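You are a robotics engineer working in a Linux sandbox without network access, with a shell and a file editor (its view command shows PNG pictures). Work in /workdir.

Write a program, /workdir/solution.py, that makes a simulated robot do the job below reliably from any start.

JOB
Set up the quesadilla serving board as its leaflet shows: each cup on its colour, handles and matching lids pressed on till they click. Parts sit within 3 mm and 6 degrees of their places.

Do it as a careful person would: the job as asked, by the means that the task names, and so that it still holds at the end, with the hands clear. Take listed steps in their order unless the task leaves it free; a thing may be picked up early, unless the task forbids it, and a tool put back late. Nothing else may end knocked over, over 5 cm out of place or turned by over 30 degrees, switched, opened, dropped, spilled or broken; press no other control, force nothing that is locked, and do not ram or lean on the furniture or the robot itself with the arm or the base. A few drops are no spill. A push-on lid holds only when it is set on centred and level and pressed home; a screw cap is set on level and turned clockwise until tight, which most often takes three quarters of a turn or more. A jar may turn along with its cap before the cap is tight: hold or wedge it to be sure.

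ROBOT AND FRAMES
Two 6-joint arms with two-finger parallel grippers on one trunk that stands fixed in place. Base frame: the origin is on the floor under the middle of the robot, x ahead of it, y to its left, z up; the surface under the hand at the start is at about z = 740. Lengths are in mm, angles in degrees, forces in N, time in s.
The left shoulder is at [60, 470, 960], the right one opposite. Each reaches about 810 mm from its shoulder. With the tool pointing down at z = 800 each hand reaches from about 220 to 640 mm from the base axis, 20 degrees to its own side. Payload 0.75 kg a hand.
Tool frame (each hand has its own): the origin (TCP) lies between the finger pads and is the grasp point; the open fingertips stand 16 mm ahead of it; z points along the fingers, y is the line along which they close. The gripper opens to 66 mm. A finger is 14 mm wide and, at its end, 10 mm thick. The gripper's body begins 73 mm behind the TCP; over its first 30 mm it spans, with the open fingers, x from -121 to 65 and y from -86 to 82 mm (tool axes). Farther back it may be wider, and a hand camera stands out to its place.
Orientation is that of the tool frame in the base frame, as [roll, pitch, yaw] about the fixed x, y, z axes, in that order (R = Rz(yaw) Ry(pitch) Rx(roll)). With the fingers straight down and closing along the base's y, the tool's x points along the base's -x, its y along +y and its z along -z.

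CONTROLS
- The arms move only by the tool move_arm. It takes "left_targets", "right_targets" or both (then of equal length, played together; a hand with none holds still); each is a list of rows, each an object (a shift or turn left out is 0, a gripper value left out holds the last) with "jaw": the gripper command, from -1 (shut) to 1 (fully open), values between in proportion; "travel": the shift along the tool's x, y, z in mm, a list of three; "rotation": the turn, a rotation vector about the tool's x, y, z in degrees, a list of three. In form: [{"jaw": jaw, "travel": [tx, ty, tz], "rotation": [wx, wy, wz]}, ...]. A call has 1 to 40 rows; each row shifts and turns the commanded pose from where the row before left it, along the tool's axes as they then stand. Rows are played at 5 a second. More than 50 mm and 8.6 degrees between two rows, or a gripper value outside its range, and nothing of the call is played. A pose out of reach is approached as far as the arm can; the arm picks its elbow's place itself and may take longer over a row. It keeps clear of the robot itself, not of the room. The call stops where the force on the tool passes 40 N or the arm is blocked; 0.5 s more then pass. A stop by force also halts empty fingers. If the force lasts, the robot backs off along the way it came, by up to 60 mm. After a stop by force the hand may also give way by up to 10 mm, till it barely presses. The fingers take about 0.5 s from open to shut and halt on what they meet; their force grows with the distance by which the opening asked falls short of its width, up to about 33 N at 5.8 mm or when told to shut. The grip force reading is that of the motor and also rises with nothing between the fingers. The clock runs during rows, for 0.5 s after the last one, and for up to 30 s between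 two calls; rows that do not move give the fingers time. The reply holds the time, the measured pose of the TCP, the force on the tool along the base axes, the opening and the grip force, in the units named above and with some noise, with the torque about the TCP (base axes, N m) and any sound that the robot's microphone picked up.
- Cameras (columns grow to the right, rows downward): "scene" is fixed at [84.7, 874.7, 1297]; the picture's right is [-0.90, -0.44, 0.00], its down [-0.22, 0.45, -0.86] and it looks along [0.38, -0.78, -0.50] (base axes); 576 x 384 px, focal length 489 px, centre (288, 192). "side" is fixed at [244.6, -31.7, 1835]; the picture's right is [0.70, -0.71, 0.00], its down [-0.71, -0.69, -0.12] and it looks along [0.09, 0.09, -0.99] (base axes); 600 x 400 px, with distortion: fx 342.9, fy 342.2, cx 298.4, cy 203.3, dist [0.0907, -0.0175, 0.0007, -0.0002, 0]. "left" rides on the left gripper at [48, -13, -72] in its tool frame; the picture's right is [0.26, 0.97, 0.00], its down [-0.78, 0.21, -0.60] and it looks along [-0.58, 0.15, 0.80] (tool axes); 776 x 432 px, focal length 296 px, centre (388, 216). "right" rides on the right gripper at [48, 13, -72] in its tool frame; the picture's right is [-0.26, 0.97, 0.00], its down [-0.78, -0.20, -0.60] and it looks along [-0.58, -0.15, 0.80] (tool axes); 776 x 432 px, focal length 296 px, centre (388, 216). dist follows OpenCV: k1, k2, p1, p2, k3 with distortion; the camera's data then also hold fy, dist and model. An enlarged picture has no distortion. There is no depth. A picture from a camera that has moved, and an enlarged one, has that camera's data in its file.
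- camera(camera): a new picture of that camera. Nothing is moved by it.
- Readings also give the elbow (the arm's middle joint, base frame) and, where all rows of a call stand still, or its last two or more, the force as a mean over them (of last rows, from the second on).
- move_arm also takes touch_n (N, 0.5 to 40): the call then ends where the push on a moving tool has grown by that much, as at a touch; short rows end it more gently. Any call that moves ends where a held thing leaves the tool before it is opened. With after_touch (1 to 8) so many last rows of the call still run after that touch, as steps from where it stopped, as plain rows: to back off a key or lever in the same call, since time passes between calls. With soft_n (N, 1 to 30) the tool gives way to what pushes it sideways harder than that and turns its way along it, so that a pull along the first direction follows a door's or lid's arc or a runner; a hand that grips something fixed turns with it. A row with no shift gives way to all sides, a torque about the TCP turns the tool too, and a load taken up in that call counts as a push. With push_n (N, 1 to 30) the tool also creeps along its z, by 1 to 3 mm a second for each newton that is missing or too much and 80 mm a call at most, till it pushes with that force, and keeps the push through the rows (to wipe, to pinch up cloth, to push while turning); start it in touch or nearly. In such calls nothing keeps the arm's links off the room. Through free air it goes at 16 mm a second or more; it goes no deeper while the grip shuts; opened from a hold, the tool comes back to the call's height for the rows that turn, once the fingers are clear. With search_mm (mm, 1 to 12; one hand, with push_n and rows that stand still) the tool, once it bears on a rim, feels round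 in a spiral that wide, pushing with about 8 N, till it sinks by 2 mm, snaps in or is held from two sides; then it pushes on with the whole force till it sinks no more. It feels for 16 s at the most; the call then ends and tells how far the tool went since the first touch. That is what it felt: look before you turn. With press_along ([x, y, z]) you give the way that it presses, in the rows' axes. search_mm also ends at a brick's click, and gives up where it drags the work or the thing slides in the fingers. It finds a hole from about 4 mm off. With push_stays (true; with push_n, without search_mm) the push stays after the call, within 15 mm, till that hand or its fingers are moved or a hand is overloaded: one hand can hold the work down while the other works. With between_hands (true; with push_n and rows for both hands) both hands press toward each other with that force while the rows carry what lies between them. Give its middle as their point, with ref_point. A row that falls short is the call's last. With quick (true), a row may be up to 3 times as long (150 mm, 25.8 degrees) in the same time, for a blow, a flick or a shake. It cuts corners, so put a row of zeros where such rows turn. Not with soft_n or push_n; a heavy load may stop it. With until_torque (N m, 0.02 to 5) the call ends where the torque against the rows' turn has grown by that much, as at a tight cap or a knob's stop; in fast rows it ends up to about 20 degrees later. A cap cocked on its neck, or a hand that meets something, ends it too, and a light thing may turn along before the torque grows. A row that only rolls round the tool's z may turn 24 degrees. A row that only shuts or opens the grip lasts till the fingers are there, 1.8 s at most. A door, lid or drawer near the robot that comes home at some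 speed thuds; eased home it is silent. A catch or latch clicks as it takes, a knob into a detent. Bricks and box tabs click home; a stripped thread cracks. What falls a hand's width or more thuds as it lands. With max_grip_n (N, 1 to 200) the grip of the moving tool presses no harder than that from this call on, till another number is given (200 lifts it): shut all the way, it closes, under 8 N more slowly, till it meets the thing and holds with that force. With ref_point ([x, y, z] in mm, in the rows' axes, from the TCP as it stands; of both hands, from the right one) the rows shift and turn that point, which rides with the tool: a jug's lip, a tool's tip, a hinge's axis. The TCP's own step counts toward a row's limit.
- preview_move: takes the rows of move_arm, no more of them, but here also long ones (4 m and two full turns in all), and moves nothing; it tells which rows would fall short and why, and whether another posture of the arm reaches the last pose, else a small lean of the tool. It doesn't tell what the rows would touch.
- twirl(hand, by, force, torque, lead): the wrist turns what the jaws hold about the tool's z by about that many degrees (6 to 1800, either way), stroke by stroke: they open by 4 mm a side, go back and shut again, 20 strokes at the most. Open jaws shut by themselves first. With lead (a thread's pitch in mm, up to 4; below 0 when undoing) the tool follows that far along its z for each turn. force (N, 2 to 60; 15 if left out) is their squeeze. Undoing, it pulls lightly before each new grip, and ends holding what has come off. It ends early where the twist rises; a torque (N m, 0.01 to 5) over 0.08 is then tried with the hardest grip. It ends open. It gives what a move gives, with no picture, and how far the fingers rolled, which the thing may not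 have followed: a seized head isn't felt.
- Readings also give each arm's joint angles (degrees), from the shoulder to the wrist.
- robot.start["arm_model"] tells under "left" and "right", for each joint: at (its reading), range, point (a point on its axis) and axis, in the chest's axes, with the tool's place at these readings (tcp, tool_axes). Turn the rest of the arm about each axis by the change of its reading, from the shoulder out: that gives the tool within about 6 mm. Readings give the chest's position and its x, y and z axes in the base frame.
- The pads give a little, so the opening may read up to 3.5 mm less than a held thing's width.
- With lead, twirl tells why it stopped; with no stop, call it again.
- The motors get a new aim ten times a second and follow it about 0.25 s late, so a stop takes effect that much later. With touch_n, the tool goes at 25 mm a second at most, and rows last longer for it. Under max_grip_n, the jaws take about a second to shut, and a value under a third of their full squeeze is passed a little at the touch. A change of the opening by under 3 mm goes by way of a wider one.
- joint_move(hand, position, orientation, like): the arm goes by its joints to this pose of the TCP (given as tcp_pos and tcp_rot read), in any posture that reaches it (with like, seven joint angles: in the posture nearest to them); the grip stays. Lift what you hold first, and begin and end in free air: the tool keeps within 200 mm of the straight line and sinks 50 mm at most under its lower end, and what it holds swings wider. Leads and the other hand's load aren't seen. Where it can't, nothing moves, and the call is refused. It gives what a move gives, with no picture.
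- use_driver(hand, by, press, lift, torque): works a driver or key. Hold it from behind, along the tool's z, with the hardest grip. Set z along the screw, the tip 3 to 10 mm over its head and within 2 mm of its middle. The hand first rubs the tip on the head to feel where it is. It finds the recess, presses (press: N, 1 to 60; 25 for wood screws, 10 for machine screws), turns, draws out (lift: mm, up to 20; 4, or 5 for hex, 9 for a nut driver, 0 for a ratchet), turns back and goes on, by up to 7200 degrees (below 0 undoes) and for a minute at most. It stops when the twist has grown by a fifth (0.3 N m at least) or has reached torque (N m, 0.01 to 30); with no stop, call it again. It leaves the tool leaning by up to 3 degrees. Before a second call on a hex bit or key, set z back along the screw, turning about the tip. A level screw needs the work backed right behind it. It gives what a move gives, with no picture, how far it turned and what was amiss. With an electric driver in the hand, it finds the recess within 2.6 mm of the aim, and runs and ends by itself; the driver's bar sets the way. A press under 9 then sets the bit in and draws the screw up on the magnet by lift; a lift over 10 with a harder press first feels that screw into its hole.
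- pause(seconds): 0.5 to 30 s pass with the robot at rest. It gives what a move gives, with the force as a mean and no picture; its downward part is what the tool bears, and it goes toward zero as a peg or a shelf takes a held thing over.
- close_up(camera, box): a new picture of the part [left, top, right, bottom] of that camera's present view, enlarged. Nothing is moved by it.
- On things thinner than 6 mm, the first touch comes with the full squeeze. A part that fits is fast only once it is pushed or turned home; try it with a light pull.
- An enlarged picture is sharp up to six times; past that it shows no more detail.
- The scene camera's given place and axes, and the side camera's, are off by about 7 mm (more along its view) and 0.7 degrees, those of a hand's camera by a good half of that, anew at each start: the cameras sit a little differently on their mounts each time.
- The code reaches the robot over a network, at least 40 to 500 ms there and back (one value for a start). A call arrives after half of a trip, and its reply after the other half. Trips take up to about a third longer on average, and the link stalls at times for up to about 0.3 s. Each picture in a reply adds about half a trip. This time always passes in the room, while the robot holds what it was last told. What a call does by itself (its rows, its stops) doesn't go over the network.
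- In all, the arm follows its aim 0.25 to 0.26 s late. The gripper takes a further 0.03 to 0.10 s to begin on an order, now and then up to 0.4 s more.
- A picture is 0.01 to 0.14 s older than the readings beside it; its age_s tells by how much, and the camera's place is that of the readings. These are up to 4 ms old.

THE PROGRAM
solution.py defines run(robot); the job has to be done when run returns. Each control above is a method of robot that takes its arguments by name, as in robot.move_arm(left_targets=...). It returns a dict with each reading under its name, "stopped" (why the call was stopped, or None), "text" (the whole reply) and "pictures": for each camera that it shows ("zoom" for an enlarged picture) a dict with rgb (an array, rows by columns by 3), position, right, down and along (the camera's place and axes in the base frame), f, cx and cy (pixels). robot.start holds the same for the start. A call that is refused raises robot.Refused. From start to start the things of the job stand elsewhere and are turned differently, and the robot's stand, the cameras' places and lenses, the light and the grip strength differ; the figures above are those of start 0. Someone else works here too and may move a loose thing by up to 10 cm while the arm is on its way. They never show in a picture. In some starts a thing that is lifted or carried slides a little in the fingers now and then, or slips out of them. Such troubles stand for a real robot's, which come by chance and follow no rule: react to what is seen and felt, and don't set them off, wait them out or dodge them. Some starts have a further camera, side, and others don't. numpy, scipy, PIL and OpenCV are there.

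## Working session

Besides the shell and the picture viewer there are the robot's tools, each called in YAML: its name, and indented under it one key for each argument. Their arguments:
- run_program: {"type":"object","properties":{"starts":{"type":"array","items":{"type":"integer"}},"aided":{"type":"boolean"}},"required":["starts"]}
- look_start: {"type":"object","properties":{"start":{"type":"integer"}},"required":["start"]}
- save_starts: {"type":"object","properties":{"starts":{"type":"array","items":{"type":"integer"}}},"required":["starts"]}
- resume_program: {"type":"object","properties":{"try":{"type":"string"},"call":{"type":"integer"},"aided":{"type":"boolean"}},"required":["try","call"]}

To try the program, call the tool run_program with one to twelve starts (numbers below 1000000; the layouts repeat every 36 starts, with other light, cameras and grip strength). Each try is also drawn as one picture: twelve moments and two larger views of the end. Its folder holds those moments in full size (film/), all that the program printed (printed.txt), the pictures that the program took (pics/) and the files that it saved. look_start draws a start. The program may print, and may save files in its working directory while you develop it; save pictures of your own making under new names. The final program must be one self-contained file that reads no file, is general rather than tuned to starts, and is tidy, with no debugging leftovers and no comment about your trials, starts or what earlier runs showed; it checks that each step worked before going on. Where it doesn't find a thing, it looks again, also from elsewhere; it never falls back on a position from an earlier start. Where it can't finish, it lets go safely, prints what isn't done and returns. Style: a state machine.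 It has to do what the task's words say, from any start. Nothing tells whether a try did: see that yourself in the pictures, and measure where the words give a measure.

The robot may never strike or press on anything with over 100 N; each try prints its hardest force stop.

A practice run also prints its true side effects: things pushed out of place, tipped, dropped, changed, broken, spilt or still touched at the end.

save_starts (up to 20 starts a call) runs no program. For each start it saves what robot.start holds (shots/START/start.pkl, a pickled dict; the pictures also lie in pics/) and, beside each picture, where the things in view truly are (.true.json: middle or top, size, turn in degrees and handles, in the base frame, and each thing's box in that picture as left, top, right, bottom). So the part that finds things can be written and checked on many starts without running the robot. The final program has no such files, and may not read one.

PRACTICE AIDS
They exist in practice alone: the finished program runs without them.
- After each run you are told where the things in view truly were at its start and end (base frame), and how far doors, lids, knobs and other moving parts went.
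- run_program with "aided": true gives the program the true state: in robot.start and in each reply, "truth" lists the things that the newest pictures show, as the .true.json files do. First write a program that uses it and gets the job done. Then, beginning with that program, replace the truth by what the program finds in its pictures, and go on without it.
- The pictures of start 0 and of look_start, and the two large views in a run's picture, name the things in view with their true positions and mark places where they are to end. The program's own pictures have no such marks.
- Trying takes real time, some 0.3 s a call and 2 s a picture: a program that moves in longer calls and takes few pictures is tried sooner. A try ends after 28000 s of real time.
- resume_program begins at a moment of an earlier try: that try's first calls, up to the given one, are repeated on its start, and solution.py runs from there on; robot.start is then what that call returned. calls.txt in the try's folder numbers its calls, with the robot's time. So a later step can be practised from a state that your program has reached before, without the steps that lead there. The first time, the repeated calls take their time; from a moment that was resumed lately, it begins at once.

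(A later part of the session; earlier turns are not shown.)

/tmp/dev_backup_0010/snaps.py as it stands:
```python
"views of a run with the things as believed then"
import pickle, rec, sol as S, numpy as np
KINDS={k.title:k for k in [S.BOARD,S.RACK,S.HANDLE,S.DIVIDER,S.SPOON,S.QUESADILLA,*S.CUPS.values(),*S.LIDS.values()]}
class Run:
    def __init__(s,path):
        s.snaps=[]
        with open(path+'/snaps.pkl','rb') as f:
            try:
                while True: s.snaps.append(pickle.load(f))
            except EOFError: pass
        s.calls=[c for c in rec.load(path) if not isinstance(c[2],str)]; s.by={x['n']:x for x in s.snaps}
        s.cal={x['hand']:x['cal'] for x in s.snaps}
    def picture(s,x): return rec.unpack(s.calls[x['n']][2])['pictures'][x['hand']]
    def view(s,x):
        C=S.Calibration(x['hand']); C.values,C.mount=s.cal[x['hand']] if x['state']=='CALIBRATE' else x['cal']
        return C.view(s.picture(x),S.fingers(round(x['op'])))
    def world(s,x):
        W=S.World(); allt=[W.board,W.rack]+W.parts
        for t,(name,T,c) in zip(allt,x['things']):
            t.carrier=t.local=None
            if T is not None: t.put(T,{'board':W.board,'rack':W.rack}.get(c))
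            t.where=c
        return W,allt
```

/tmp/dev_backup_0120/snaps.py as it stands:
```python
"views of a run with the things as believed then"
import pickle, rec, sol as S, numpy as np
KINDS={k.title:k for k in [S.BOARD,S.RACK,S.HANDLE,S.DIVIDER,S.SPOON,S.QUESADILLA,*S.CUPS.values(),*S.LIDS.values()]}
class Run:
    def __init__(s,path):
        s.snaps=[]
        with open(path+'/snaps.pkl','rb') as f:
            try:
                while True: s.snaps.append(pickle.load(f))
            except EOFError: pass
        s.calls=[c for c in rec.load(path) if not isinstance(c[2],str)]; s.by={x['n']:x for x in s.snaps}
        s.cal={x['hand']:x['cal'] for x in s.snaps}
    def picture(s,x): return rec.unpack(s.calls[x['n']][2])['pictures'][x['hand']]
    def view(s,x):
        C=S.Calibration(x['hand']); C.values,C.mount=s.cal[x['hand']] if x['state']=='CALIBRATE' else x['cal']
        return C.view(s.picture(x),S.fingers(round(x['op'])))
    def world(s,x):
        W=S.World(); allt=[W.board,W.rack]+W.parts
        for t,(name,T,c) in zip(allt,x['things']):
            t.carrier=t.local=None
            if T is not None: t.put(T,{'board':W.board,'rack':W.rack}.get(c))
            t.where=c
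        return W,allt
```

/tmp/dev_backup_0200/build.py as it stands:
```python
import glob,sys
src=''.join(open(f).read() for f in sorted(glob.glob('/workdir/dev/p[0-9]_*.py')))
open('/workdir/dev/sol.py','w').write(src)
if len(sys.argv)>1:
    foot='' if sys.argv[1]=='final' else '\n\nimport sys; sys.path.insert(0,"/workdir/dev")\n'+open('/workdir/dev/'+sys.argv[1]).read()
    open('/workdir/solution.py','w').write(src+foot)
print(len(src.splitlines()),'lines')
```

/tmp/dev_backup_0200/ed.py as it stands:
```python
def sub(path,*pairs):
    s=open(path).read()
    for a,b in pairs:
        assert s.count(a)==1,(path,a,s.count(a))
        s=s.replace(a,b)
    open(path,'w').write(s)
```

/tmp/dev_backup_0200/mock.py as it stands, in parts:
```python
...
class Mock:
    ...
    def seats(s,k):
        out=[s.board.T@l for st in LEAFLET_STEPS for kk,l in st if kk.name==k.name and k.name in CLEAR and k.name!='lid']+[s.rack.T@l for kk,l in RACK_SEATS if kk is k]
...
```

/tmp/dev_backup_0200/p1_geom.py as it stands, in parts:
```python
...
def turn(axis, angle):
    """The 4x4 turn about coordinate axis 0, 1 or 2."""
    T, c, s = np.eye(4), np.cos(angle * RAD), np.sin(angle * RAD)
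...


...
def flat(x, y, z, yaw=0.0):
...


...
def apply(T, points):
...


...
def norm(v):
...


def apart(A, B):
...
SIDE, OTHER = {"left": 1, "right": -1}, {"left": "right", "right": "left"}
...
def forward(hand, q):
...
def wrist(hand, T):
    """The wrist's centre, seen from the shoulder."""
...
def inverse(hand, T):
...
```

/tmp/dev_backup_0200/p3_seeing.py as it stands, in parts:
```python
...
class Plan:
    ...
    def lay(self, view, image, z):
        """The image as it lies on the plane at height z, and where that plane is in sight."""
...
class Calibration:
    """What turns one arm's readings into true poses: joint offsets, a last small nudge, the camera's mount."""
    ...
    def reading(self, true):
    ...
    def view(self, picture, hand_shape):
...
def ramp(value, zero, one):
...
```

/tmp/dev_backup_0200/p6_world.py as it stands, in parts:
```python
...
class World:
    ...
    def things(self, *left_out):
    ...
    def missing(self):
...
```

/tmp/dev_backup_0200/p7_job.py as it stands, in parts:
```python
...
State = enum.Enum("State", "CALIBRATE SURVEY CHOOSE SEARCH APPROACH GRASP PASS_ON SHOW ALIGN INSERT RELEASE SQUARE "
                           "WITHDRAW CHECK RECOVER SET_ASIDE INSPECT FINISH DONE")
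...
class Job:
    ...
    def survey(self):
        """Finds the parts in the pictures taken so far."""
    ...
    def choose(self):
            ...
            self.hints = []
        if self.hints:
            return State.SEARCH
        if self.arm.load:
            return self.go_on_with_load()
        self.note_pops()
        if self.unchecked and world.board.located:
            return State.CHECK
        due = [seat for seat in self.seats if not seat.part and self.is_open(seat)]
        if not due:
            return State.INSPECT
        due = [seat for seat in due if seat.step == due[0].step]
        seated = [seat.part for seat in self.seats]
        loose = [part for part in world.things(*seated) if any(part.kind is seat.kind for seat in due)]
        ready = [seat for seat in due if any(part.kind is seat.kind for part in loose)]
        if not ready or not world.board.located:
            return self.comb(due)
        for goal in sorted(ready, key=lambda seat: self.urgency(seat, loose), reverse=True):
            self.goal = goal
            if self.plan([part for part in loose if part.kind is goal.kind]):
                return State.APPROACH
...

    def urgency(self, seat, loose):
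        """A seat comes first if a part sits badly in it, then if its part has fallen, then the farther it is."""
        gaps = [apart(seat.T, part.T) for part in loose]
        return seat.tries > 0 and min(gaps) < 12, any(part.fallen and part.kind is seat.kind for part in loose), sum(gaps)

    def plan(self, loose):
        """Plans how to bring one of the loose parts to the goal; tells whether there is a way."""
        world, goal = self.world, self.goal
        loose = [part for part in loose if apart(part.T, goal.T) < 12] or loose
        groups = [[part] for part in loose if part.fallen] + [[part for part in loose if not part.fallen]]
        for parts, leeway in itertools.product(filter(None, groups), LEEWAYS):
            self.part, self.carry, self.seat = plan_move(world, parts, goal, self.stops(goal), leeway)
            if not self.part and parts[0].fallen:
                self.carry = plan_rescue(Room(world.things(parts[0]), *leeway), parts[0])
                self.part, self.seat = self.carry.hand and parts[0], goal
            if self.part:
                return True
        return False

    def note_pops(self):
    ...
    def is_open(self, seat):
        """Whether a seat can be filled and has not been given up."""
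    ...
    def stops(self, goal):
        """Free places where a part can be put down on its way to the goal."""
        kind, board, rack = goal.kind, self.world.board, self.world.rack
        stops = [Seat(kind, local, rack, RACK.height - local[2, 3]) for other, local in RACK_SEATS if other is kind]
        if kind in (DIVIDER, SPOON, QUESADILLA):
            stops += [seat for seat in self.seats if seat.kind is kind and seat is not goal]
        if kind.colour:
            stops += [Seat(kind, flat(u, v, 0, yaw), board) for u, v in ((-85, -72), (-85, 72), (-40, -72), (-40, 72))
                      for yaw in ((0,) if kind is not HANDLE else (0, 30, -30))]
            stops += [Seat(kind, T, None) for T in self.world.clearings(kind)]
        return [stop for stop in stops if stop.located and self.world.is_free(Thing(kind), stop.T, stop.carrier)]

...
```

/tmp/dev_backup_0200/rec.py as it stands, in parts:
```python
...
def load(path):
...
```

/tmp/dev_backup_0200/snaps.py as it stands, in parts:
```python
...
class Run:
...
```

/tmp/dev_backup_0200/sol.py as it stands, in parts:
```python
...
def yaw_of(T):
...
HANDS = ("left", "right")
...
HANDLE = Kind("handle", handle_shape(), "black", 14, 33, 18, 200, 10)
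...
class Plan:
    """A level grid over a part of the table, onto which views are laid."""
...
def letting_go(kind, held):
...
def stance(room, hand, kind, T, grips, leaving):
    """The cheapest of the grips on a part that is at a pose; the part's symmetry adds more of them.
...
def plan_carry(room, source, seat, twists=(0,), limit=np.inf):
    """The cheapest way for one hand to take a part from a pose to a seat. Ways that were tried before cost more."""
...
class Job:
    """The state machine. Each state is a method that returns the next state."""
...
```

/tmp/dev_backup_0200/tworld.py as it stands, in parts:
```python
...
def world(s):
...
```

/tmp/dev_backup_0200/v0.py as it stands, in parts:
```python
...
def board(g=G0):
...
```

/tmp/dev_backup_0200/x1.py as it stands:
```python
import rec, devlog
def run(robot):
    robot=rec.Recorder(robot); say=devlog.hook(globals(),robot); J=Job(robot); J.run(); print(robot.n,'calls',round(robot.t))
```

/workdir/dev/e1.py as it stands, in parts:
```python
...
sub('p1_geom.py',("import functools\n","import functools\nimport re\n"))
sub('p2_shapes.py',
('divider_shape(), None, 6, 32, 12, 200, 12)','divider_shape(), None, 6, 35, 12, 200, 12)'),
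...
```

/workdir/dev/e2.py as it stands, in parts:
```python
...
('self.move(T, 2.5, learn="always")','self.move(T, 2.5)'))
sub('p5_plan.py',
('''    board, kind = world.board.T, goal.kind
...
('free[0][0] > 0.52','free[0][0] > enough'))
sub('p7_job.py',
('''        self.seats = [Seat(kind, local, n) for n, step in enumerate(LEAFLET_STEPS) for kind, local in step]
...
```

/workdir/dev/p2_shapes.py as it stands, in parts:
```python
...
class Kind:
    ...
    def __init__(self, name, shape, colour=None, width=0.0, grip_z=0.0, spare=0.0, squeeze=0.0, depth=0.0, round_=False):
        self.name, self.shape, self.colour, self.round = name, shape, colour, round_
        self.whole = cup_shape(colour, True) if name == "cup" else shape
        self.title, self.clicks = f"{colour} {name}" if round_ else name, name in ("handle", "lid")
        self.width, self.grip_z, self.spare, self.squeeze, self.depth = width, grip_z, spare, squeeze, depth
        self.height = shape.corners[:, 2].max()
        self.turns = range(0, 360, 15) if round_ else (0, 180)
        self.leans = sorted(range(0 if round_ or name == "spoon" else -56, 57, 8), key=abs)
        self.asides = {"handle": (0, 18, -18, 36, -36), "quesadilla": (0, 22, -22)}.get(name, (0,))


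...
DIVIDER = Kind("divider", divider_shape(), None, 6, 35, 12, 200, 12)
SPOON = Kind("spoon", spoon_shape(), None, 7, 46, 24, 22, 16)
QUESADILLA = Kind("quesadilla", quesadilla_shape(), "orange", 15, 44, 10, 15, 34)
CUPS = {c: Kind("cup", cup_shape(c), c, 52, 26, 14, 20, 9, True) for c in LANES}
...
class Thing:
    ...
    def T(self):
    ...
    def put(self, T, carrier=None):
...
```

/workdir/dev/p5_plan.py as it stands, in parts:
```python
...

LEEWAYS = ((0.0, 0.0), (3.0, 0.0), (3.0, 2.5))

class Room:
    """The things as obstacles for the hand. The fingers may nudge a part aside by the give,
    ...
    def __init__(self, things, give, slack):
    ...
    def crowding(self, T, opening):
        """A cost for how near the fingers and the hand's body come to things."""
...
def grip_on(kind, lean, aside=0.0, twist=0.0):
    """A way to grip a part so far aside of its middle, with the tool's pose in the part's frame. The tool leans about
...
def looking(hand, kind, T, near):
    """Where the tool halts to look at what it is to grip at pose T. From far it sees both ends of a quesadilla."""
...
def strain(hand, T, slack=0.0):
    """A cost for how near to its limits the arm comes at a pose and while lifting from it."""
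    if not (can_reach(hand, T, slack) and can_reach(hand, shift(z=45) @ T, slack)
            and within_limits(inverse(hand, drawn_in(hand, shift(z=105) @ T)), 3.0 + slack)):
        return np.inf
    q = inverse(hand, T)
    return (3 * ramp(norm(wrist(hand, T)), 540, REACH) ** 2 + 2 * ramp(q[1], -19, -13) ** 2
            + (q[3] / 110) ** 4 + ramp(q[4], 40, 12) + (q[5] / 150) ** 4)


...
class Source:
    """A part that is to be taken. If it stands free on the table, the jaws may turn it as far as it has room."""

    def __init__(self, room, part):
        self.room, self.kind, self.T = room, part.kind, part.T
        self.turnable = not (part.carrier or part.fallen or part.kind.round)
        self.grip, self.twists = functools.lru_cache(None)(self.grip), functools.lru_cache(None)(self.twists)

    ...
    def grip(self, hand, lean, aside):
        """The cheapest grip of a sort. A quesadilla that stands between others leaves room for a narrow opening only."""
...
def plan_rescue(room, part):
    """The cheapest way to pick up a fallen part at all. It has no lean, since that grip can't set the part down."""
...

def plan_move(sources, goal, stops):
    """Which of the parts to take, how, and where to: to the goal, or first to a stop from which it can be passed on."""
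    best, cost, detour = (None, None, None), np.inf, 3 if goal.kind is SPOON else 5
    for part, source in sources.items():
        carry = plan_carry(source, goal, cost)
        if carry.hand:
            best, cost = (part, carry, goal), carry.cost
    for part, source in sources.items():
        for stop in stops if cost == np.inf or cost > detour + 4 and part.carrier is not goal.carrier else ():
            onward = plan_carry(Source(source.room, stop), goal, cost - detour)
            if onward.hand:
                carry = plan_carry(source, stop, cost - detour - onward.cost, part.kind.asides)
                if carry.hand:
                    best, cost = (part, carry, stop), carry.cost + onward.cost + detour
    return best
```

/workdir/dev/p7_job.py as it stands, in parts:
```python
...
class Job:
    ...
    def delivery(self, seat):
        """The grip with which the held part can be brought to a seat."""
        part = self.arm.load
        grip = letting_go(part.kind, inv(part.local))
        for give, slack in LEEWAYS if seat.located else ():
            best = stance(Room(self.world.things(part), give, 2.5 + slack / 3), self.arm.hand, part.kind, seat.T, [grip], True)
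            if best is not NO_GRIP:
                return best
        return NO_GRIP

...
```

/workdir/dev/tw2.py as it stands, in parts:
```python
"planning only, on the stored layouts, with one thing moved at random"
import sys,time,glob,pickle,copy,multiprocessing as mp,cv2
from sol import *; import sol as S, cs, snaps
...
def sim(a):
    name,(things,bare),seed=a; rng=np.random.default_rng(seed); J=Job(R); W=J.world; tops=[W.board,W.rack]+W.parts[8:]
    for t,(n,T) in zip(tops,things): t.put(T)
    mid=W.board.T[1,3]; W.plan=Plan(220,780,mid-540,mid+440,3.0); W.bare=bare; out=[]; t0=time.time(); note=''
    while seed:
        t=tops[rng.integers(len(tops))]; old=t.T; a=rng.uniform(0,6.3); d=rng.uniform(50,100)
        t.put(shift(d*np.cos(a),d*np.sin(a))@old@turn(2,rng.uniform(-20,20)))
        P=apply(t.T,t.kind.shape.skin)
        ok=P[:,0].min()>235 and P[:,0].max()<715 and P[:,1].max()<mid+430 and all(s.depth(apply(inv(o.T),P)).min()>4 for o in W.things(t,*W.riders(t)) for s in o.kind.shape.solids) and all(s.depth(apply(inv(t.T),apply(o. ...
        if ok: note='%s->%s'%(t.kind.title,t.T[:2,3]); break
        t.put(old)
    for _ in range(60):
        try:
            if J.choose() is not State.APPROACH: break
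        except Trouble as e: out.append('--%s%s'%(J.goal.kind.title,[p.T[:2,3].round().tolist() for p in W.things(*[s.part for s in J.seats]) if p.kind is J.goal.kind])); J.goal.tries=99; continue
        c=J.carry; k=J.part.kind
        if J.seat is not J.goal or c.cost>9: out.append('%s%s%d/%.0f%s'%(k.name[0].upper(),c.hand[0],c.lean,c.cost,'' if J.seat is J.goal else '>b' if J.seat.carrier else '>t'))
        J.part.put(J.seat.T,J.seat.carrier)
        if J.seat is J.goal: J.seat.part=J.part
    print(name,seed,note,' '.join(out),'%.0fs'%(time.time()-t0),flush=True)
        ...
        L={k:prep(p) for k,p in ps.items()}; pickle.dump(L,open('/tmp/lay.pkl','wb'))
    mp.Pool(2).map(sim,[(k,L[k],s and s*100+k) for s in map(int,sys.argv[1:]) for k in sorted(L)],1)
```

```bash
cd /workdir/dev; cat > e.py <<'EOF'
from ed import sub
sub('p5_plan.py',
('''    def __init__(self, room, part):
        self.room, self.kind, self.T = room, part.kind, part.T
        self.turnable = not (part.carrier or part.fallen or part.kind.round)
''','''    def __init__(self, room, part):
        self.room, self.kind, self.T = room, part.kind, part.T
        self.turnable = not (part.carrier or part.fallen or part.kind.round or isinstance(part, Seat))
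'''),
('''def plan_move(sources, goal, stops):
    """Which of the parts to take, how, and where to: to the goal, or first to a stop from which it can be passed on."""
    best, cost, detour = (None, None, None), np.inf, 3 if goal.kind is SPOON else 5
    for part, source in sources.items():
''','''def plan_move(sources, goal, stops, early=False):
    """Which of the parts to take, how, and where to: to the goal, or first to a stop from which it can be passed on.
    One that is taken before its turn can only go to a stop."""
    best, cost, detour = (None, None, None), np.inf, 3 if goal.kind is SPOON else 5
    for part, source in () if early else sources.items():
'''))
sub('p7_job.py',
('''            self.part, self.carry, self.seat = plan_move(world, parts, goal, self.stops(goal), leeway)
            if not self.part and parts[0].fallen:
                self.carry = plan_rescue(Room(world.things(parts[0]), *leeway), parts[0])
                self.part, self.seat = self.carry.hand and parts[0], goal
            if self.part:
                return True
        return False
''','''            if self.plan_taking(parts, leeway) or self.plan_clearing(parts, leeway):
                return True
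        return False

    def plan_taking(self, parts, leeway, *left_out):
        sources = {part: Source(Room(self.world.things(part, *left_out), *leeway), part) for part in parts}
        self.part, self.carry, self.seat = plan_move(sources, self.goal, self.stops(self.goal))
        if not self.part and parts[0].fallen:
            self.carry = plan_rescue(sources[parts[0]].room, parts[0])
            self.part, self.seat = self.carry.hand and parts[0], self.goal
        return bool(self.part)

    def plan_clearing(self, parts, leeway):
        """Plans to take away another loose part that is in the way of one of these."""
        others = [other for other in self.world.things(*parts) if other.kind.width and not other.carrier and not other.fallen]
        for part, other in sorted(itertools.product(parts, others), key=lambda pair: apart(pair[0].T, pair[1].T)):
            if apart(part.T, other.T) < 170 and self.plan_taking([part], leeway, other):
                goal = next(seat for seat in self.seats if seat.kind is other.kind and not seat.part)
                stops = [stop for stop in self.stops(goal) if not stop.carrier and apart(stop.T, part.T) > 200]
                sources = {other: Source(Room(self.world.things(other), *leeway), other)}
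                self.part, self.carry, self.seat = plan_move(sources, goal, stops, goal.step > self.goal.step)
                if self.part:
                    self.goal.tries, self.goal = self.goal.tries + 1, goal
                    return True
        return False
'''),
('''        if kind in (DIVIDER, SPOON, QUESADILLA):
            stops +=''','''        if kind in (DIVIDER, SPOON, QUESADILLA) and goal in self.due():
            stops +='''),
('''        due = [seat for seat in self.seats if not seat.part and self.is_open(seat)]
        if not due:
            return State.INSPECT
        due = [seat for seat in due if seat.step == due[0].step]
''','''        due = self.due()
        if not due:
            return State.INSPECT
'''),
('''    def urgency(self, seat, loose):''','''    def due(self):
        """The seats that are still to be filled in the present step of the leaflet."""
        empty = [seat for seat in self.seats if not seat.part and self.is_open(seat)]
        return [seat for seat in empty if seat.step == empty[0].step]

    def urgency(self, seat, loose):'''))
EOF
python e.py; python build.py x1.py
cat > tw3.py <<'EOF'
"adds layouts from runs (their snaps at the first APPROACH) to /tmp/lay.pkl"
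import sys,pickle,glob,snaps,numpy as np,sol as S
L=pickle.load(open('/tmp/lay.pkl','rb'))
for p in sys.argv[1:]:
    R=snaps.Run(p); x=next(s for s in R.snaps if s['state']=='APPROACH'); W,allt=R.world(x)
    V=[R.view(s) for s in R.snaps if s['state']=='CALIBRATE']
    if W.missing(): print(p,'missing'); continue
    W.find=lambda *a:[]; W.survey(V)
    L[int(p.split('start')[1])%36]=([(t.kind.title,t.local) for t in [W.board,W.rack]+W.parts[8:]],W.bare)
pickle.dump(L,open('/tmp/lay.pkl','wb')); print(sorted(L))
EOF
python tw3.py /workdir/runs/029_start*
sed -i "s/'' if J.seat is J.goal else '>b' if J.seat.carrier else '>t'))/'' if J.seat is J.goal else '>b' if J.seat.carrier else '>t')+('!' if J.goal not in J.due() else '')+('a' if norm((c.held@PADS)[:2,3])>5 else '')+('w%.0f'%norm(offset(c.held,c.grip.pose)[3:]) if norm(offset(c.held,c.grip.pose)[3:])>5 else ''))/" tw2.py; time OMP_NUM_THREADS=1 python tw2.py 0
```

```text
2240 lines
[0, 1, 2, 3, 4, 5, 6, 7, 8, 9, 10, 11, 12, 13, 14, 15, 16, 17, 18, 19, 20, 21, 22, 23, 24, 25, 26, 27]
1 0  Dl8/0>b Sl0/0>b Sl0/0>b 4s
0 0  Hr40/10>bw36 Ql40/10>bw36 11s
2 0  Dl-16/1>b Sl0/0>b Sl0/0>b Ql16/0>b Qr24/11w12 13s
4 0  Ql-24/15w36 7s
5 0   3s
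6 0  Sl24/2>b Qr24/2>b Ql40/4>b 14s
7 0   3s
3 0  Dl8/1>b Sl0/0>b Sl0/0>b Ql0/0>b Qr-24/9 Ql-24/17w36 33s
8 0  Cl48/11 Ql-24/17w48 10s
9 0  Cr48/12 Sl16/1>b Ql48/14>bw36 10s
10 0  Hr40/10w12 4s
11 0  Ql24/11w24 Ql-24/12w24 12s
13 0  Ql24/10w24 Ql-24/15w36 17s
12 0  Dl-16/1>b Sl0/0>b Sl0/0>b Ql8/0>b Qr48/11>tw36 Ql40/15>bw48 40s
14 0  Hl40/11w36 Dl-16/1>b Dl-16/1>b Ll48/10 Ql8/1>b Ql8/0>b 22s
16 0  Sl24/2>b 3s
15 0  Hr16/1>b Hl40/11w36 Ql24/14w36 Ql48/11>bw36 16s
17 0  Ql-24/10w12 8s
18 0  Hr0/0>b Ql24/13w36 Qr40/10>bw36 25s
19 0  Hr48/13w24 Dl-16/3>b Dl-16/3>b Dl-16/3>b Sl0/0>b Ql24/1>b Ql16/1>b Ql16/1>b Qr40/5>t 28s
21 0  Hr40/11w36 Cl48/9 6s
20 0  Hr-32/5>bw12 Hr40/8>bw24 Qr48/8>b 16s
22 0  Ql32/3>b 7s
24 0  Hr40/7>b Hr40/16>baw24 Ql48/17>bw48 16s
23 0  Hl-32/10w36 Cr56/17 Ql-24/11w12 30s
26 0  Hl48/16w36 Dl-16/1>b Sl0/0>b Sl0/0>b Ql-24/13w24 16s
25 0  Hl32/15>baw24 --handle[] 35s
27 0  Hl32/9w36 Sl24/2>b Ql40/4>b 10s
real	3m31.575s
user	6m50.067s
sys	0m1.628s
```

```bash
cd /workdir/dev; cat > t27.py <<'EOF'
import snaps,sol as S,numpy as np,dbg,cv2
np.set_printoptions(suppress=True,precision=1,linewidth=200)
R=snaps.Run('/workdir/runs/029_start25')
x=[s for s in R.snaps if s['n']>=131][0]
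W,allt=R.world(x)
h=[t for t in allt if t.kind is S.HANDLE and t.where=='table'][0]; h.put(S.flat(633,47,740,43))
cup=[t for t in allt if t.kind is S.CUPS['white']][0]
for leeway in S.LEEWAYS[::2]:
  room=S.Room(W.things(h,cup),*leeway)
  for hand in S.HANDS:
   for aside in (18,36,44):
    for tw in (0,-24,-48) if hand=='left' else (0,):
      row=[]
      for lean in range(-72,73,8):
        best='  .'
        for sg in (1,-1):
         g=S.grip_on(S.HANDLE,lean,sg*aside,tw)
         for yaw in (0,180):
            P=h.T@S.turn(2,yaw)@g.pose
            st=S.strain(hand,P,leeway[1])
            if st<np.inf:
                c=room.crowding(P,g.opening); l=[room.crowding(S.looking(hand,S.HANDLE,P,n),66) for n in (True,False)]
                best='  c' if c==np.inf else '  l' if np.inf in l else '%3d'%(st+c+sum(l)/2)
        row.append(best)
      print(leeway,hand[0],aside,'%4d'%tw,''.join(row))
for lean in (40,48,56,64):
    g=S.grip_on(S.HANDLE,-lean,-36,0); P=h.T@g.pose
    print(lean,P[:3,3],P[:3,2],S.norm(S.wrist('right',P)),S.inverse('right',P))
    g=S.grip_on(S.HANDLE,lean,36,0); P=h.T@S.turn(2,180)@g.pose
    print(lean,P[:3,3],P[:3,2],S.norm(S.wrist('right',P)),S.inverse('right',P),min(S.apply(P,s.corners)[:,2].min() for s in S.HAND_BODY))
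EOF
python t27.py
```

```text
(0.0, 0.0) l 18    0   .  .  .  .  .  .  .  .  .  .  .  .  .  .  .  .  .  .  .
(0.0, 0.0) l 18  -24   .  .  .  .  .  .  .  .  .  .  .  .  .  .  .  .  .  .  .
(0.0, 0.0) l 18  -48   .  .  .  .  .  .  .  .  .  .  .  .  .  .  .  .  .  .  .
(0.0, 0.0) l 36    0   .  .  .  .  .  .  .  .  .  .  .  .  .  .  .  .  .  .  .
(0.0, 0.0) l 36  -24   .  .  .  .  .  .  .  .  .  .  .  .  .  .  .  .  .  .  .
(0.0, 0.0) l 36  -48   .  .  .  .  .  .  .  .  .  .  .  .  .  .  .  .  .  .  .
(0.0, 0.0) l 44    0   .  .  .  .  .  .  .  .  .  .  .  .  .  .  .  .  .  .  .
(0.0, 0.0) l 44  -24   .  .  .  .  .  .  .  .  .  .  .  .  .  .  .  .  .  .  .
(0.0, 0.0) l 44  -48   .  .  .  .  .  .  .  .  .  .  .  .  .  .  .  .  .  .  .
(0.0, 0.0) r 18    0   .  .  .  .  .  .  .  .  .  .  .  .  .  .  .  .  .  .  .
(0.0, 0.0) r 36    0   .  .  .  .  .  .  .  .  .  .  .  .  .  .  .  .  .  .  .
(0.0, 0.0) r 44    0   .  .  .  .  .  .  .  .  .  .  .  .  .  .  .  c  .  .  .
(3.0, 2.5) l 18    0   .  .  .  .  .  .  .  .  .  .  .  .  .  .  .  .  .  .  .
(3.0, 2.5) l 18  -24   .  .  .  .  .  .  .  .  .  .  .  .  .  .  .  .  .  .  .
(3.0, 2.5) l 18  -48   .  .  c  .  .  .  .  .  .  .  .  .  .  .  .  .  c  .  .
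(3.0, 2.5) l 36    0   .  .  .  .  .  .  .  .  .  .  .  .  .  .  .  .  .  .  .
(3.0, 2.5) l 36  -24   .  .  .  .  .  .  .  .  .  .  .  .  .  .  .  .  .  .  .
(3.0, 2.5) l 36  -48   .  .  c  .  .  .  .  .  .  .  .  .  .  .  .  .  c  .  .
(3.0, 2.5) l 44    0   .  .  .  .  .  .  .  .  .  .  .  .  .  .  .  .  .  .  .
(3.0, 2.5) l 44  -24   .  .  .  .  .  .  .  .  .  .  .  .  .  .  .  .  .  .  .
(3.0, 2.5) l 44  -48   .  .  c  .  .  .  .  .  .  .  .  .  .  .  .  .  c  .  .
(3.0, 2.5) r 18    0   .  .  .  .  .  .  .  .  .  .  .  .  .  .  .  .  .  .  .
(3.0, 2.5) r 36    0   .  .  .  .  .  .  .  .  .  .  .  .  .  .  .  9  .  .  .
(3.0, 2.5) r 44    0   .  .  .  .  .  .  .  .  .  .  .  .  .  .  .  c  .  .  .
40 [612.8  28.1 777.8] [-0.5 -0.4 -0.8] 872.9187453180384 [ 42.2   1.9   0.   -0.7 128.1  -1.1]
40 [609.1  24.7 782. ] [-0.5 -0.4 -0.8] 867.7336307446494 [ 42.2   1.7   0.   -0.7 128.3 178.9] 791.6826389928153
48 [613.2  28.5 776.6] [-0.5 -0.5 -0.7] 894.4389453705356 [ 42.2   3.2   0.   -0.9 134.8  -1.1]
48 [609.9  25.5 781.5] [-0.5 -0.5 -0.7] 889.7690285090291 [ 42.2   2.9   0.   -0.9 135.1 178.8] 777.9278761321995
56 [613.5  28.8 775.3] [-0.6 -0.6 -0.6] 913.5364663416871 [ 42.2   4.6   0.   -1.1 141.4  -1.3]
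56 [610.8  26.3 780.8] [-0.6 -0.6 -0.6] 909.4351689045395 [ 42.2   4.3   0.   -1.1 141.7 178.7] 764.0771977680464
64 [613.6  29.  774. ] [-0.7 -0.6 -0.4] 929.9992664814401 [ 42.2   6.1   0.   -1.3 147.9  -1.5]
64 [611.5  27.  779.9] [-0.7 -0.6 -0.4] 926.5112861083887 [ 42.2   5.7   0.   -1.3 148.3 178.5] 750.4001915998011
```

```bash
cd /workdir/dev; cat > t28.py <<'EOF'
import pickle,time,sol as S,numpy as np
from sol import *
from tworld import R
np.set_printoptions(suppress=True,precision=1,linewidth=200)
things,bare=pickle.load(open('/tmp/lay.pkl','rb'))[25]
J=Job(R); W=J.world; tops=[W.board,W.rack]+W.parts[8:]
for t,(n,T) in zip(tops,things): t.put(T)
mid=W.board.T[1,3]; W.plan=Plan(220,780,mid-540,mid+440,3.0); W.bare=bare
h=[t for t in tops if t.kind is HANDLE and t.T[1,3]<100][0]; cup=[t for t in tops if t.kind is CUPS['white']][0]
goal=J.seats[0]
for out in ((),(cup,)):
    src=Source(Room(W.things(h,*out),3,2.5),h)
    print([(a,l,round(src.grip(hand,l,a).cost,1)) for hand in HANDS for a in HANDLE.asides for l in HANDLE.leans if src.grip(hand,l,a).cost<99])
for stop in J.stops(goal):
    print(stop.T[:3,3],round(yaw_of(stop.T)),[round(stance(src.room,'right',HANDLE,stop.T,[letting_go(HANDLE,grip_on(HANDLE,l,a).pose)],True).cost,1) for l,a in ((48,36),(-48,-36),(48,-36),(-48,36))],round(plan_carry(Source(src.room,stop),goal,99).cost,1))
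EOF
python t28.py
```

```text
[]
[]
[380.4 151.3 764. ] -87 [inf, inf, np.float64(0.3), np.float64(5.7)] 0.0
[380.4 151.3 764. ] -57 [inf, inf, inf, inf] 0.0
[380.4 151.3 764. ] -117 [np.float64(3.8), inf, inf, inf] 0.1
[524.3 158.5 764. ] -87 [inf, inf, inf, inf] 0.2
[524.3 158.5 764. ] -57 [inf, inf, inf, inf] 0.1
[524.3 158.5 764. ] -117 [inf, inf, inf, inf] 0.5
[382.7 106.4 764. ] -87 [np.float64(0.8), np.float64(6.2), np.float64(0.5), np.float64(5.7)] 0.0
[382.7 106.4 764. ] -57 [inf, inf, inf, inf] 0.0
[382.7 106.4 764. ] -117 [np.float64(1.0), np.float64(5.8), inf, inf] 0.0
[526.5 113.5 764. ] -87 [inf, inf, inf, inf] 0.7
[526.5 113.5 764. ] -57 [inf, inf, inf, inf] 0.5
[526.5 113.5 764. ] -117 [inf, inf, np.float64(1.2), np.float64(6.0)] 2.0
[ 469. -155.  740.] 0 [np.float64(1.9), np.float64(6.5), np.float64(2.0), np.float64(6.3)] inf
[ 469. -155.  740.] 45 [np.float64(6.5), inf, inf, inf] inf
[ 469. -155.  740.] 90 [np.float64(1.4), inf, np.float64(1.5), np.float64(6.0)] inf
[ 469. -155.  740.] 135 [np.float64(1.4), np.float64(5.9), np.float64(2.7), inf] inf
[ 538. -167.  740.] 0 [np.float64(1.8), inf, np.float64(2.0), np.float64(6.5)] inf
[ 538. -167.  740.] 45 [np.float64(3.2), inf, np.float64(4.8), np.float64(8.9)] inf
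[ 538. -167.  740.] 90 [np.float64(1.2), np.float64(5.9), np.float64(1.5), np.float64(5.9)] inf
[ 538. -167.  740.] 135 [np.float64(1.6), inf, np.float64(2.7), inf] inf
[ 607. -143.  740.] 0 [np.float64(1.3), np.float64(6.4), np.float64(1.6), np.float64(6.4)] inf
[ 607. -143.  740.] 45 [np.float64(1.8), np.float64(7.0), np.float64(2.8), inf] inf
[ 607. -143.  740.] 90 [inf, inf, np.float64(7.0), inf] inf
[ 607. -143.  740.] 135 [inf, inf, inf, inf] inf
[ 640. -206.  740.] 0 [np.float64(1.5), np.float64(6.6), np.float64(1.9), inf] inf
[ 640. -206.  740.] 45 [np.float64(6.2), inf, np.float64(2.2), np.float64(7.0)] inf
[ 640. -206.  740.] 90 [inf, inf, inf, inf] inf
[ 640. -206.  740.] 135 [inf, inf, inf, inf] inf
[ 697. -248.  740.] 0 [np.float64(5.7), inf, np.float64(1.9), inf] inf
[ 697. -248.  740.] 45 [np.float64(6.4), inf, np.float64(1.9), np.float64(6.5)] inf
[ 697. -248.  740.] 90 [inf, inf, inf, inf] inf
[ 697. -248.  740.] 135 [inf, inf, inf, inf] inf
[ 667. -374.  740.] 0 [inf, inf, np.float64(4.6), np.float64(9.0)] inf
[ 667. -374.  740.] 45 [np.float64(1.3), np.float64(6.2), np.float64(1.5), np.float64(6.2)] inf
[ 667. -374.  740.] 90 [inf, inf, inf, inf] inf
[ 667. -374.  740.] 135 [np.float64(2.9), inf, np.float64(1.3), np.float64(6.6)] inf
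[ 709. -317.  740.] 0 [np.float64(2.3), inf, np.float64(3.2), np.float64(7.2)] inf
[ 709. -317.  740.] 45 [np.float64(7.1), np.float64(11.6), np.float64(1.3), np.float64(6.3)] inf
[ 709. -317.  740.] 90 [inf, inf, inf, inf] inf
[ 709. -317.  740.] 135 [inf, inf, inf, inf] inf
```

```bash
cd /workdir/dev; cat >> t28.py <<'EOF'
print(h.T[:3,3],yaw_of(h.T))
room=Room(W.things(h,cup),3,2.5); room2=Room(W.things(h),3,2.5)
for hand in HANDS:
  for lean in (-56,-48,-40,40,48,56):
    for a in (36,-36):
      for tw in (0,-24,-48):
        for yaw in (0,180):
            g=grip_on(HANDLE,lean,a,tw); P=h.T@turn(2,yaw)@g.pose; q=inverse(hand,P)
            if norm(wrist(hand,P))<608 and (tw==0 or hand=='left'): print(hand,lean,a,tw,yaw,'w %.0f'%norm(wrist(hand,P)),q,strain(hand,P,2.5),room.crowding(P,g.opening),room2.crowding(P,g.opening))
EOF
python t28.py | tail -n +42; grep -n "range" /workdir/start0/*.json 2>/dev/null | head -3; python - <<'EOF'
import pickle,glob
p=sorted(glob.glob('/workdir/shots/*/start.pkl'))[0]
s=pickle.load(open(p,'rb')); print([ (j['at'],j['range']) for j in s['arm_model']['right']['joints']] if 'joints' in s['arm_model']['right'] else s['arm_model']['right'])
EOF
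```

```text
[ 709. -317.  740.] 135 [inf, inf, inf, inf] inf
[633.3  47.7 739.5] 43.18257566698827
left -56 36 -48 180 w 575 [-49.2 -10.7  36.4  67.   39.1  90. ] 3.4632071097300043 inf inf
left -56 -36 -48 180 w 577 [-42.  -10.3  35.5  66.   33.3  95.1] inf inf inf
left -48 36 -48 180 w 586 [-48.   -9.8  29.7  48.9  42.5 107.7] inf inf inf
left -48 -36 -48 180 w 589 [-41.   -8.7  27.5  44.9  38.4 116. ] inf inf inf
left -40 36 -48 180 w 599 [-46.7  -5.5  16.8  33.1  51.7 123.5] inf 6.1351797601435445 6.285370569087421
left -40 -36 -48 180 w 604 [-39.8  -1.8   9.3  28.1  51.5 133.4] inf 5.100346281236034 5.100346281236034
left 40 36 -48 0 w 608 [-39.5   2.4   0.   26.2  55.9 -43.4] inf 0.0 0.0
left 40 -36 -48 0 w 603 [-46.3  -3.1  11.2  31.7  54.2 -54. ] inf 0.0 0.15019080894387218
left 48 36 -48 0 w 592 [-40.7  -7.9  24.8  43.2  39.6 -61.7] inf 2.0240150423407637 2.0240150423407637
left 48 -36 -48 0 w 588 [-47.7  -9.2  27.6  47.5  43.3 -70.3] inf 0.9758869101711458 1.1260777191150226
left 56 36 -48 0 w 579 [-41.8 -10.1  34.1  64.2  33.6 -82.6] inf inf inf
left 56 -36 -48 0 w 577 [-49.  -10.7  35.2  65.7  39.3 -88.2] 3.564768579625687 inf inf
right -56 36 0 180 w 566 [ 41.7 -13.1  41.6  12.7   5.7 166.5] inf inf inf
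right -48 36 0 180 w 581 [ 41.7 -11.2  32.7   3.1  20.5 176.1] inf inf inf
right -40 36 0 180 w 601 [ 41.8  -4.7  15.2   1.4  39.5 177.8] inf 5.936662529828978 5.936662529828978
right 40 -36 0 0 w 605 [41.8  0.1  4.6  1.3 45.3 -2. ] inf 0.0 0.0
right 48 -36 0 0 w 585 [ 41.7 -10.3  29.9   2.8  22.5  -3.6] inf 1.7066194352974284 1.7066194352974284
right 56 -36 0 0 w 569 [ 41.7 -12.9  40.   10.1   7.  -10.9] inf inf inf
{'at': [54.08, 27.11, 0.0, 62.13, 0.02, 91.64, 53.89], 'range': [[-175.0, 175.0], [-104.0, 70.0], [0.0, 0.0], [2.0, 178.0], [-175.0, 175.0], [-105.0, 126.0], [-175.0, 175.0]], 'point': [[60.0, -470.0, -48.1], [60.0, -470.0, 0.0], [60.0, -470.0, 0.0], [171.3, -316.4, 239.9], [288.6, -154.4, 242.6], [347.3, -73.5, 243.9], [346.3, -74.7, 139.2]], 'axis': [[0.0, 0.0, 1.0], [-0.8098, 0.5867, 0.0], [0.0, 0.0, 0.0], [-0.8098, 0.5867, 0.0], [0.5866, 0.8097, 0.0133], [-0.8098, 0.5867, 0.0004], [-0.0094, -0.0122, -0.9999]], 'slides': [False, False, False, False, False, False, False], 'tcp': [345.5, -75.9, 44.2], 'tool_axes': [[-1.0, -0.0025, 0.0086], [-0.0026, 0.9999, -0.0122], [-0.0086, -0.0122, -0.9999]]}
```

```bash
cd /workdir/dev; cat > t29.py <<'EOF'
import glob,pickle,numpy as np,sol as S
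np.set_printoptions(suppress=True,precision=1,linewidth=200)
rows=[]
for p in sorted(glob.glob('/tmp/ds/*')):
    D=pickle.load(open(p,'rb'))
    for h in S.HANDS:
        C=S.Calibration(h); C.values,C.mount=D['cal'][h]
        q=np.array([-40*S.SIDE[h],-10.5,30,3,23,-4.]); T=S.forward(h,q)
        rows.append(S.inverse(h,C.reading(T))-q)
rows=np.array(rows); print(np.percentile(rows,[2,10,50,90,98],axis=0))
EOF
python t29.py; grep -n "class Calibration" -A75 p3_seeing.py
```

```text
[[-1.5 -0.5 -0.8 -3.  -2.6 -6.2]
 [-1.  -0.4 -0.5 -2.4 -2.  -3.4]
 [ 0.1 -0.   0.   0.3 -0.   0.1]
 [ 0.8  0.4  0.6  2.5  1.2  2.3]
 [ 1.2  0.6  0.8  4.5  2.8  3.8]]
95:class Calibration:
96-    """What turns one arm's readings into true poses: joint offsets, a last small nudge, the camera's mount."""
97-
98-    SPREAD = np.array([1.5, 1.5, 1.5, 2.5, 2.5, 2.5, 1.0, 1.0, 1.0, 0.3, 0.3, 0.3])
99-
100-    def __init__(self, hand):
101-        self.hand, self.values, self.mount = hand, np.zeros(12), nominal_mount(hand)
102-
103-    def true(self, reading, values=None):
104-        values = self.values if values is None else values
105-        return nudge(forward(self.hand, inverse(self.hand, reading) + values[:6]), values[6:])
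106-
107-    def reading(self, true):
108-        return forward(self.hand, inverse(self.hand, true @ inv(nudge(np.eye(4), self.values[6:]))) - self.values[:6])
109-
110-    def view(self, picture, hand_shape):
111-        reading = camera_frame(picture) @ inv(nominal_mount(self.hand))
112-        tool = self.true(reading)
113-        view = View(picture, tool @ self.mount, [(hand_shape, tool)])
114-        view.reading, view.tool = reading, tool
115-        return view
116-
117-    def fit_mount(self, picture, opening):
118-        """Finds the camera's place on the hand from the fingers' outline."""
119-        nominal = nominal_mount(self.hand)
120-        fit = track([View(picture, nominal)], fingers(opening, True), np.eye(4), [4, 3, 4, 0.35, 0.35, 0.35])
121-        if fit.support > 0.65:
122-            self.mount = inv(fit.T) @ nominal
123-        return fit.support > 0.65
124-
125-
126-class Sighting:
127-    """The board's pose in a hand's tool frame, at a reading of that arm."""
128-
129-    def __init__(self, calibration, view, fit):
130-        self.calibration, self.reading, self.board = calibration, view.reading, inv(view.tool) @ fit.T
131-        noise = about(view.tool, fit.T, [0.4, 0.4, 0.4, 0.12, 0.12, 0.12])
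132-        covariance = np.linalg.inv(fit.information + 1e-4 * np.eye(6)) + noise @ noise.T
133-        self.whiten = np.linalg.cholesky(np.linalg.inv(covariance)).T
134-
135-
136-def calibrate(calibrations, sightings, board):
137-    """Adjusts both arms and the board's place to all sightings; returns the board and each sighting's misfit."""
138-    def misfits(x):
139-        placed = flat(x[0], x[1], BOARD_Z, x[2])
140-        values = {c: x[3 + 12 * i:15 + 12 * i] for i, c in enumerate(calibrations)}
141-        return np.array([s.whiten @ offset(s.calibration.true(s.reading, values[s.calibration]) @ s.board, placed)
142-                         for s in sightings])
143-
144-    spread = np.tile(Calibration.SPREAD, len(calibrations))
145-    start = np.concatenate([[board[0, 3], board[1, 3], yaw_of(board)]] + [c.values for c in calibrations])
146-    x = least_squares(lambda x: np.r_[misfits(x).ravel(), x[3:] / spread], start, xtol=1e-5, ftol=1e-5).x
147-    for i, calibration in enumerate(calibrations):
148-        calibration.values = x[3 + 12 * i:15 + 12 * i]
149-    return flat(x[0], x[1], BOARD_Z, x[2]), np.sqrt((misfits(x) ** 2).mean(1))
150-
151-
152-def ramp(value, zero, one):
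153-    return np.clip((value - zero) / (one - zero), 0, 1)
154-
155-
156-def colours(view):
157-    """How well each pixel fits each of the things' colours, judged against the table's colour in that view."""
158-    if not view.classes:
159-        features = view.smooth(0.8)
160-        laid, free = Plan(280, 720, -520, 480, 6.0).lay(view, features, TABLE_Z)
161-        sample = laid[free > 0]
162-        if len(sample) > 100:
163-            sample = sample[(sample[:, 2] > 0.09) & (np.abs(sample[:, 1] - 0.13) < 0.14)
164-                            & (sample[:, 0] > 0.8 * np.percentile(sample[:, 0], 85))]
165-        table = np.median(sample, 0) if len(sample) > 60 else np.array([1.9, 0.14, 0.2])
166-        light, yellow = (features[..., 0] / table[0]) ** 2, features[..., 2] - table[2]
167-        red, ochre = features[..., 1] - max(table[1], 0.09), yellow - features[..., 1] + table[1]
168-        pale = ramp(yellow / table[2], -0.25, -0.55) * ramp(red, 0.08, 0.02) * ramp(red, -0.32, -0.24)
169-        classes = {
170-            "red": ramp(red, 0.3, 0.45) * ramp(yellow, 0.25, 0.1),
```

```bash
cd /workdir/dev; cat > e.py <<'EOF'
from ed import sub
sub('p5_plan.py',
('LEEWAYS = ((0.0, 0.0), (3.0, 0.0), (3.0, 2.5))','LEEWAYS = ((0.0, 0.0), (0.0, 2.0), (3.0, 3.5))'),
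('''2 * ramp(q[1], -19, -13) ** 2
''','''8 * ramp(q[1], -19, -7) ** 2
'''))
sub('p2_shapes.py',('''        self.leans = sorted(range(0 if round_ or name == "spoon" else -56, 57, 8), key=abs)
''','''        signs = (1,) if round_ or name == "spoon" else (-1, 1)
        self.leans = [0] + [sign * lean for lean in (8, 16, 24, 32, 40, 48, 52, 56) for sign in signs]
'''))
sub('p7_job.py',('give, 2.5 + slack / 3)','give, 2.5 + slack / 3.5)'))
EOF
python e.py; python build.py x1.py; sed -i 's/for k in sorted(L)\]/for k in sorted(L) if not os.environ.get("ONLY") or str(k) in os.environ["ONLY"].split(",")]/; s/^import sys,time/import os,sys,time/' tw2.py; ONLY=25,24 OMP_NUM_THREADS=1 python tw2.py 0
```

```text
2241 lines
24 0  Hr40/7>b Hr40/16>baw24 Ql48/17>bw48 18s
25 0  Hl32/15>baw24 Hl52/25>bw48 Cr52/12 Cr48/15 Sl16/1>b Ql24/9w12 Ql-24/16w36 54s
```

```bash
cd /workdir/runs; for d in 01[5-9]_* 02[0-6]_* 029_*; do [ -f $d/log.txt ] && awk -v d=$d '/=====/{last=$0; ln=$1} /^[0-9]+ -- /{st=$3} /thud|left the tool/ && !/!!/{print d, "|", substr(last,1,60), "|", st, $1-ln, substr($0,1,110)}' $d/log.txt; done | sed 's/  */ /g' | cut -c1-210
```

```text
019_start15 | 381 ===== white cup from [ 475.1 -193.3 739.5] to [54.0 0. | SHOW 13 394 move r 11 [422.3 -90.0 901.5] err [-4.8 -0.8 -0.6] 0.3 Fz -0.7 op 11.7 stopped in row 13 (right hand): the
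019_start3 | 594 ===== spoon from [319.5 185.0 743.5] to [105.0 -63.0] l | FINISH 226 820 play max_grip_n=200.0 [377.2 239.1 945.9] op 18.7 grip 0.0 F [ 2.0 -0.1 -0.5] heard: thud | stops so far: 
020_start0 | 547 ===== quesadilla from [570.4 372.7 741.6] to [-10.5 0. | GRASP 10 557 move l 5 [575.3 372.3 839.8] err [-2.0 0.7 2.4] 0.2 Fz -0.5 op 0.0 stopped in row 6 (left hand): the hel
020_start11 | 274 ===== red cup from [ 688.8 -189.5 739.7] to [ 54.0 -63. | GRASP 15 289 move r 5 [ 685.6 -189.9 822.7] err [-1.1 0.6 -0.0] 0.5 Fz -0.2 op 10.1 stopped in row 6 (right hand): th
021_start11 | 258 ===== red cup from [ 688.6 -189.9 739.7] to [ 54.0 -63. | GRASP 15 273 move r 5 [ 686.5 -190.3 824.2] err [-0.2 -2.6 -3.6] 1.0 Fz 0.0 op 10.1 stopped in row 6 (right hand): the
021_start11 | 326 ===== green cup from [ 326.7 -219.1 741.3] to [54.0 63. | GRASP 12 338 move r 5 [ 327.3 -218.0 824.1] err [-0.4 -1.7 -1.9] 0.2 Fz 0.1 op 14.7 stopped in row 6 (right hand): the
021_start11 | 529 ===== quesadilla from [482.1 312.3 741.8] to [-10.5 0. | GRASP 10 539 move l 5 [482.4 308.2 839.1] err [ 0.4 -0.4 2.6] 0.3 Fz -0.5 op 0.3 stopped in row 6 (left hand): the hel
021_start18 | 264 ===== red cup from [ 363.4 -330.6 739.9] to [ 54.0 -63. | ALIGN 16 280 move r 14 [323.9 -79.9 874.7] err [ 37.1 -207.2 7.4] 26.8 Fz -1.2 op 15.4 stopped in row 7 (right hand
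022_start36 | 590 ===== quesadilla from [580.7 439.6 741.9] to [-39.5 0. | SHOW 11 601 move l 18 [426.6 90.0 918.8] err [ 62.6 139.7 -6.8] 3.5 Fz 1.7 op 0.0 stopped in row 13 (left hand): the
024_start86 | 299 ===== green cup from [ 327.8 -216.4 739.6] to [54.0 63. | ALIGN 16 315 move r 15 [336.0 61.8 872.0] err [ -7.1 -215.7 2.7] 43.9 Fz -2.4 op 12.1 stopped in row 7 (right hand
024_start91 | 636 ===== quesadilla from [318.3 151.8 742.1] to [-10.5 0. | GRASP 10 646 move r 5 [318.7 153.0 843.6] err [-0.7 0.9 -3.0] 0.6 Fz -0.5 op 0.0 stopped in row 6 (right hand): the he
025_start76 | 348 ===== white cup from [ 423.9 -126.7 739.3] to [54.0 0. | ALIGN 17 365 move r 13 [388.7 58.6 871.1] err [ 22.4 -127.8 -2.0] 28.5 Fz -1.8 op 15.6 stopped in row 8 (right hand
025_start76 | 617 ===== quesadilla from [531.5 438.6 741.5] to [-10.5 0. | GRASP 11 628 move l 5 [532.5 438.5 839.4] err [-0.2 1.2 0.7] 0.3 Fz -0.9 op 0.0 stopped in row 6 (left hand): the hel
025_start77 | 533 ===== quesadilla from [548.4 390.7 741.5] to [-10.5 0. | GRASP 10 543 move l 5 [550.5 390.4 839.7] err [ 1.7 -1.0 4.1] 0.3 Fz 0.0 op 0.0 stopped in row 6 (left hand): the held
029_start25 | 316 ===== green cup from [ 608.4 -296.9 738.4] to [54.0 63. | ALIGN 13 329 move r 16 [519.1 15.1 872.9] err [ 46.3 -166.2 5.8] 33.7 Fz -0.4 op 10.5 heard: thud | stopped in row
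```

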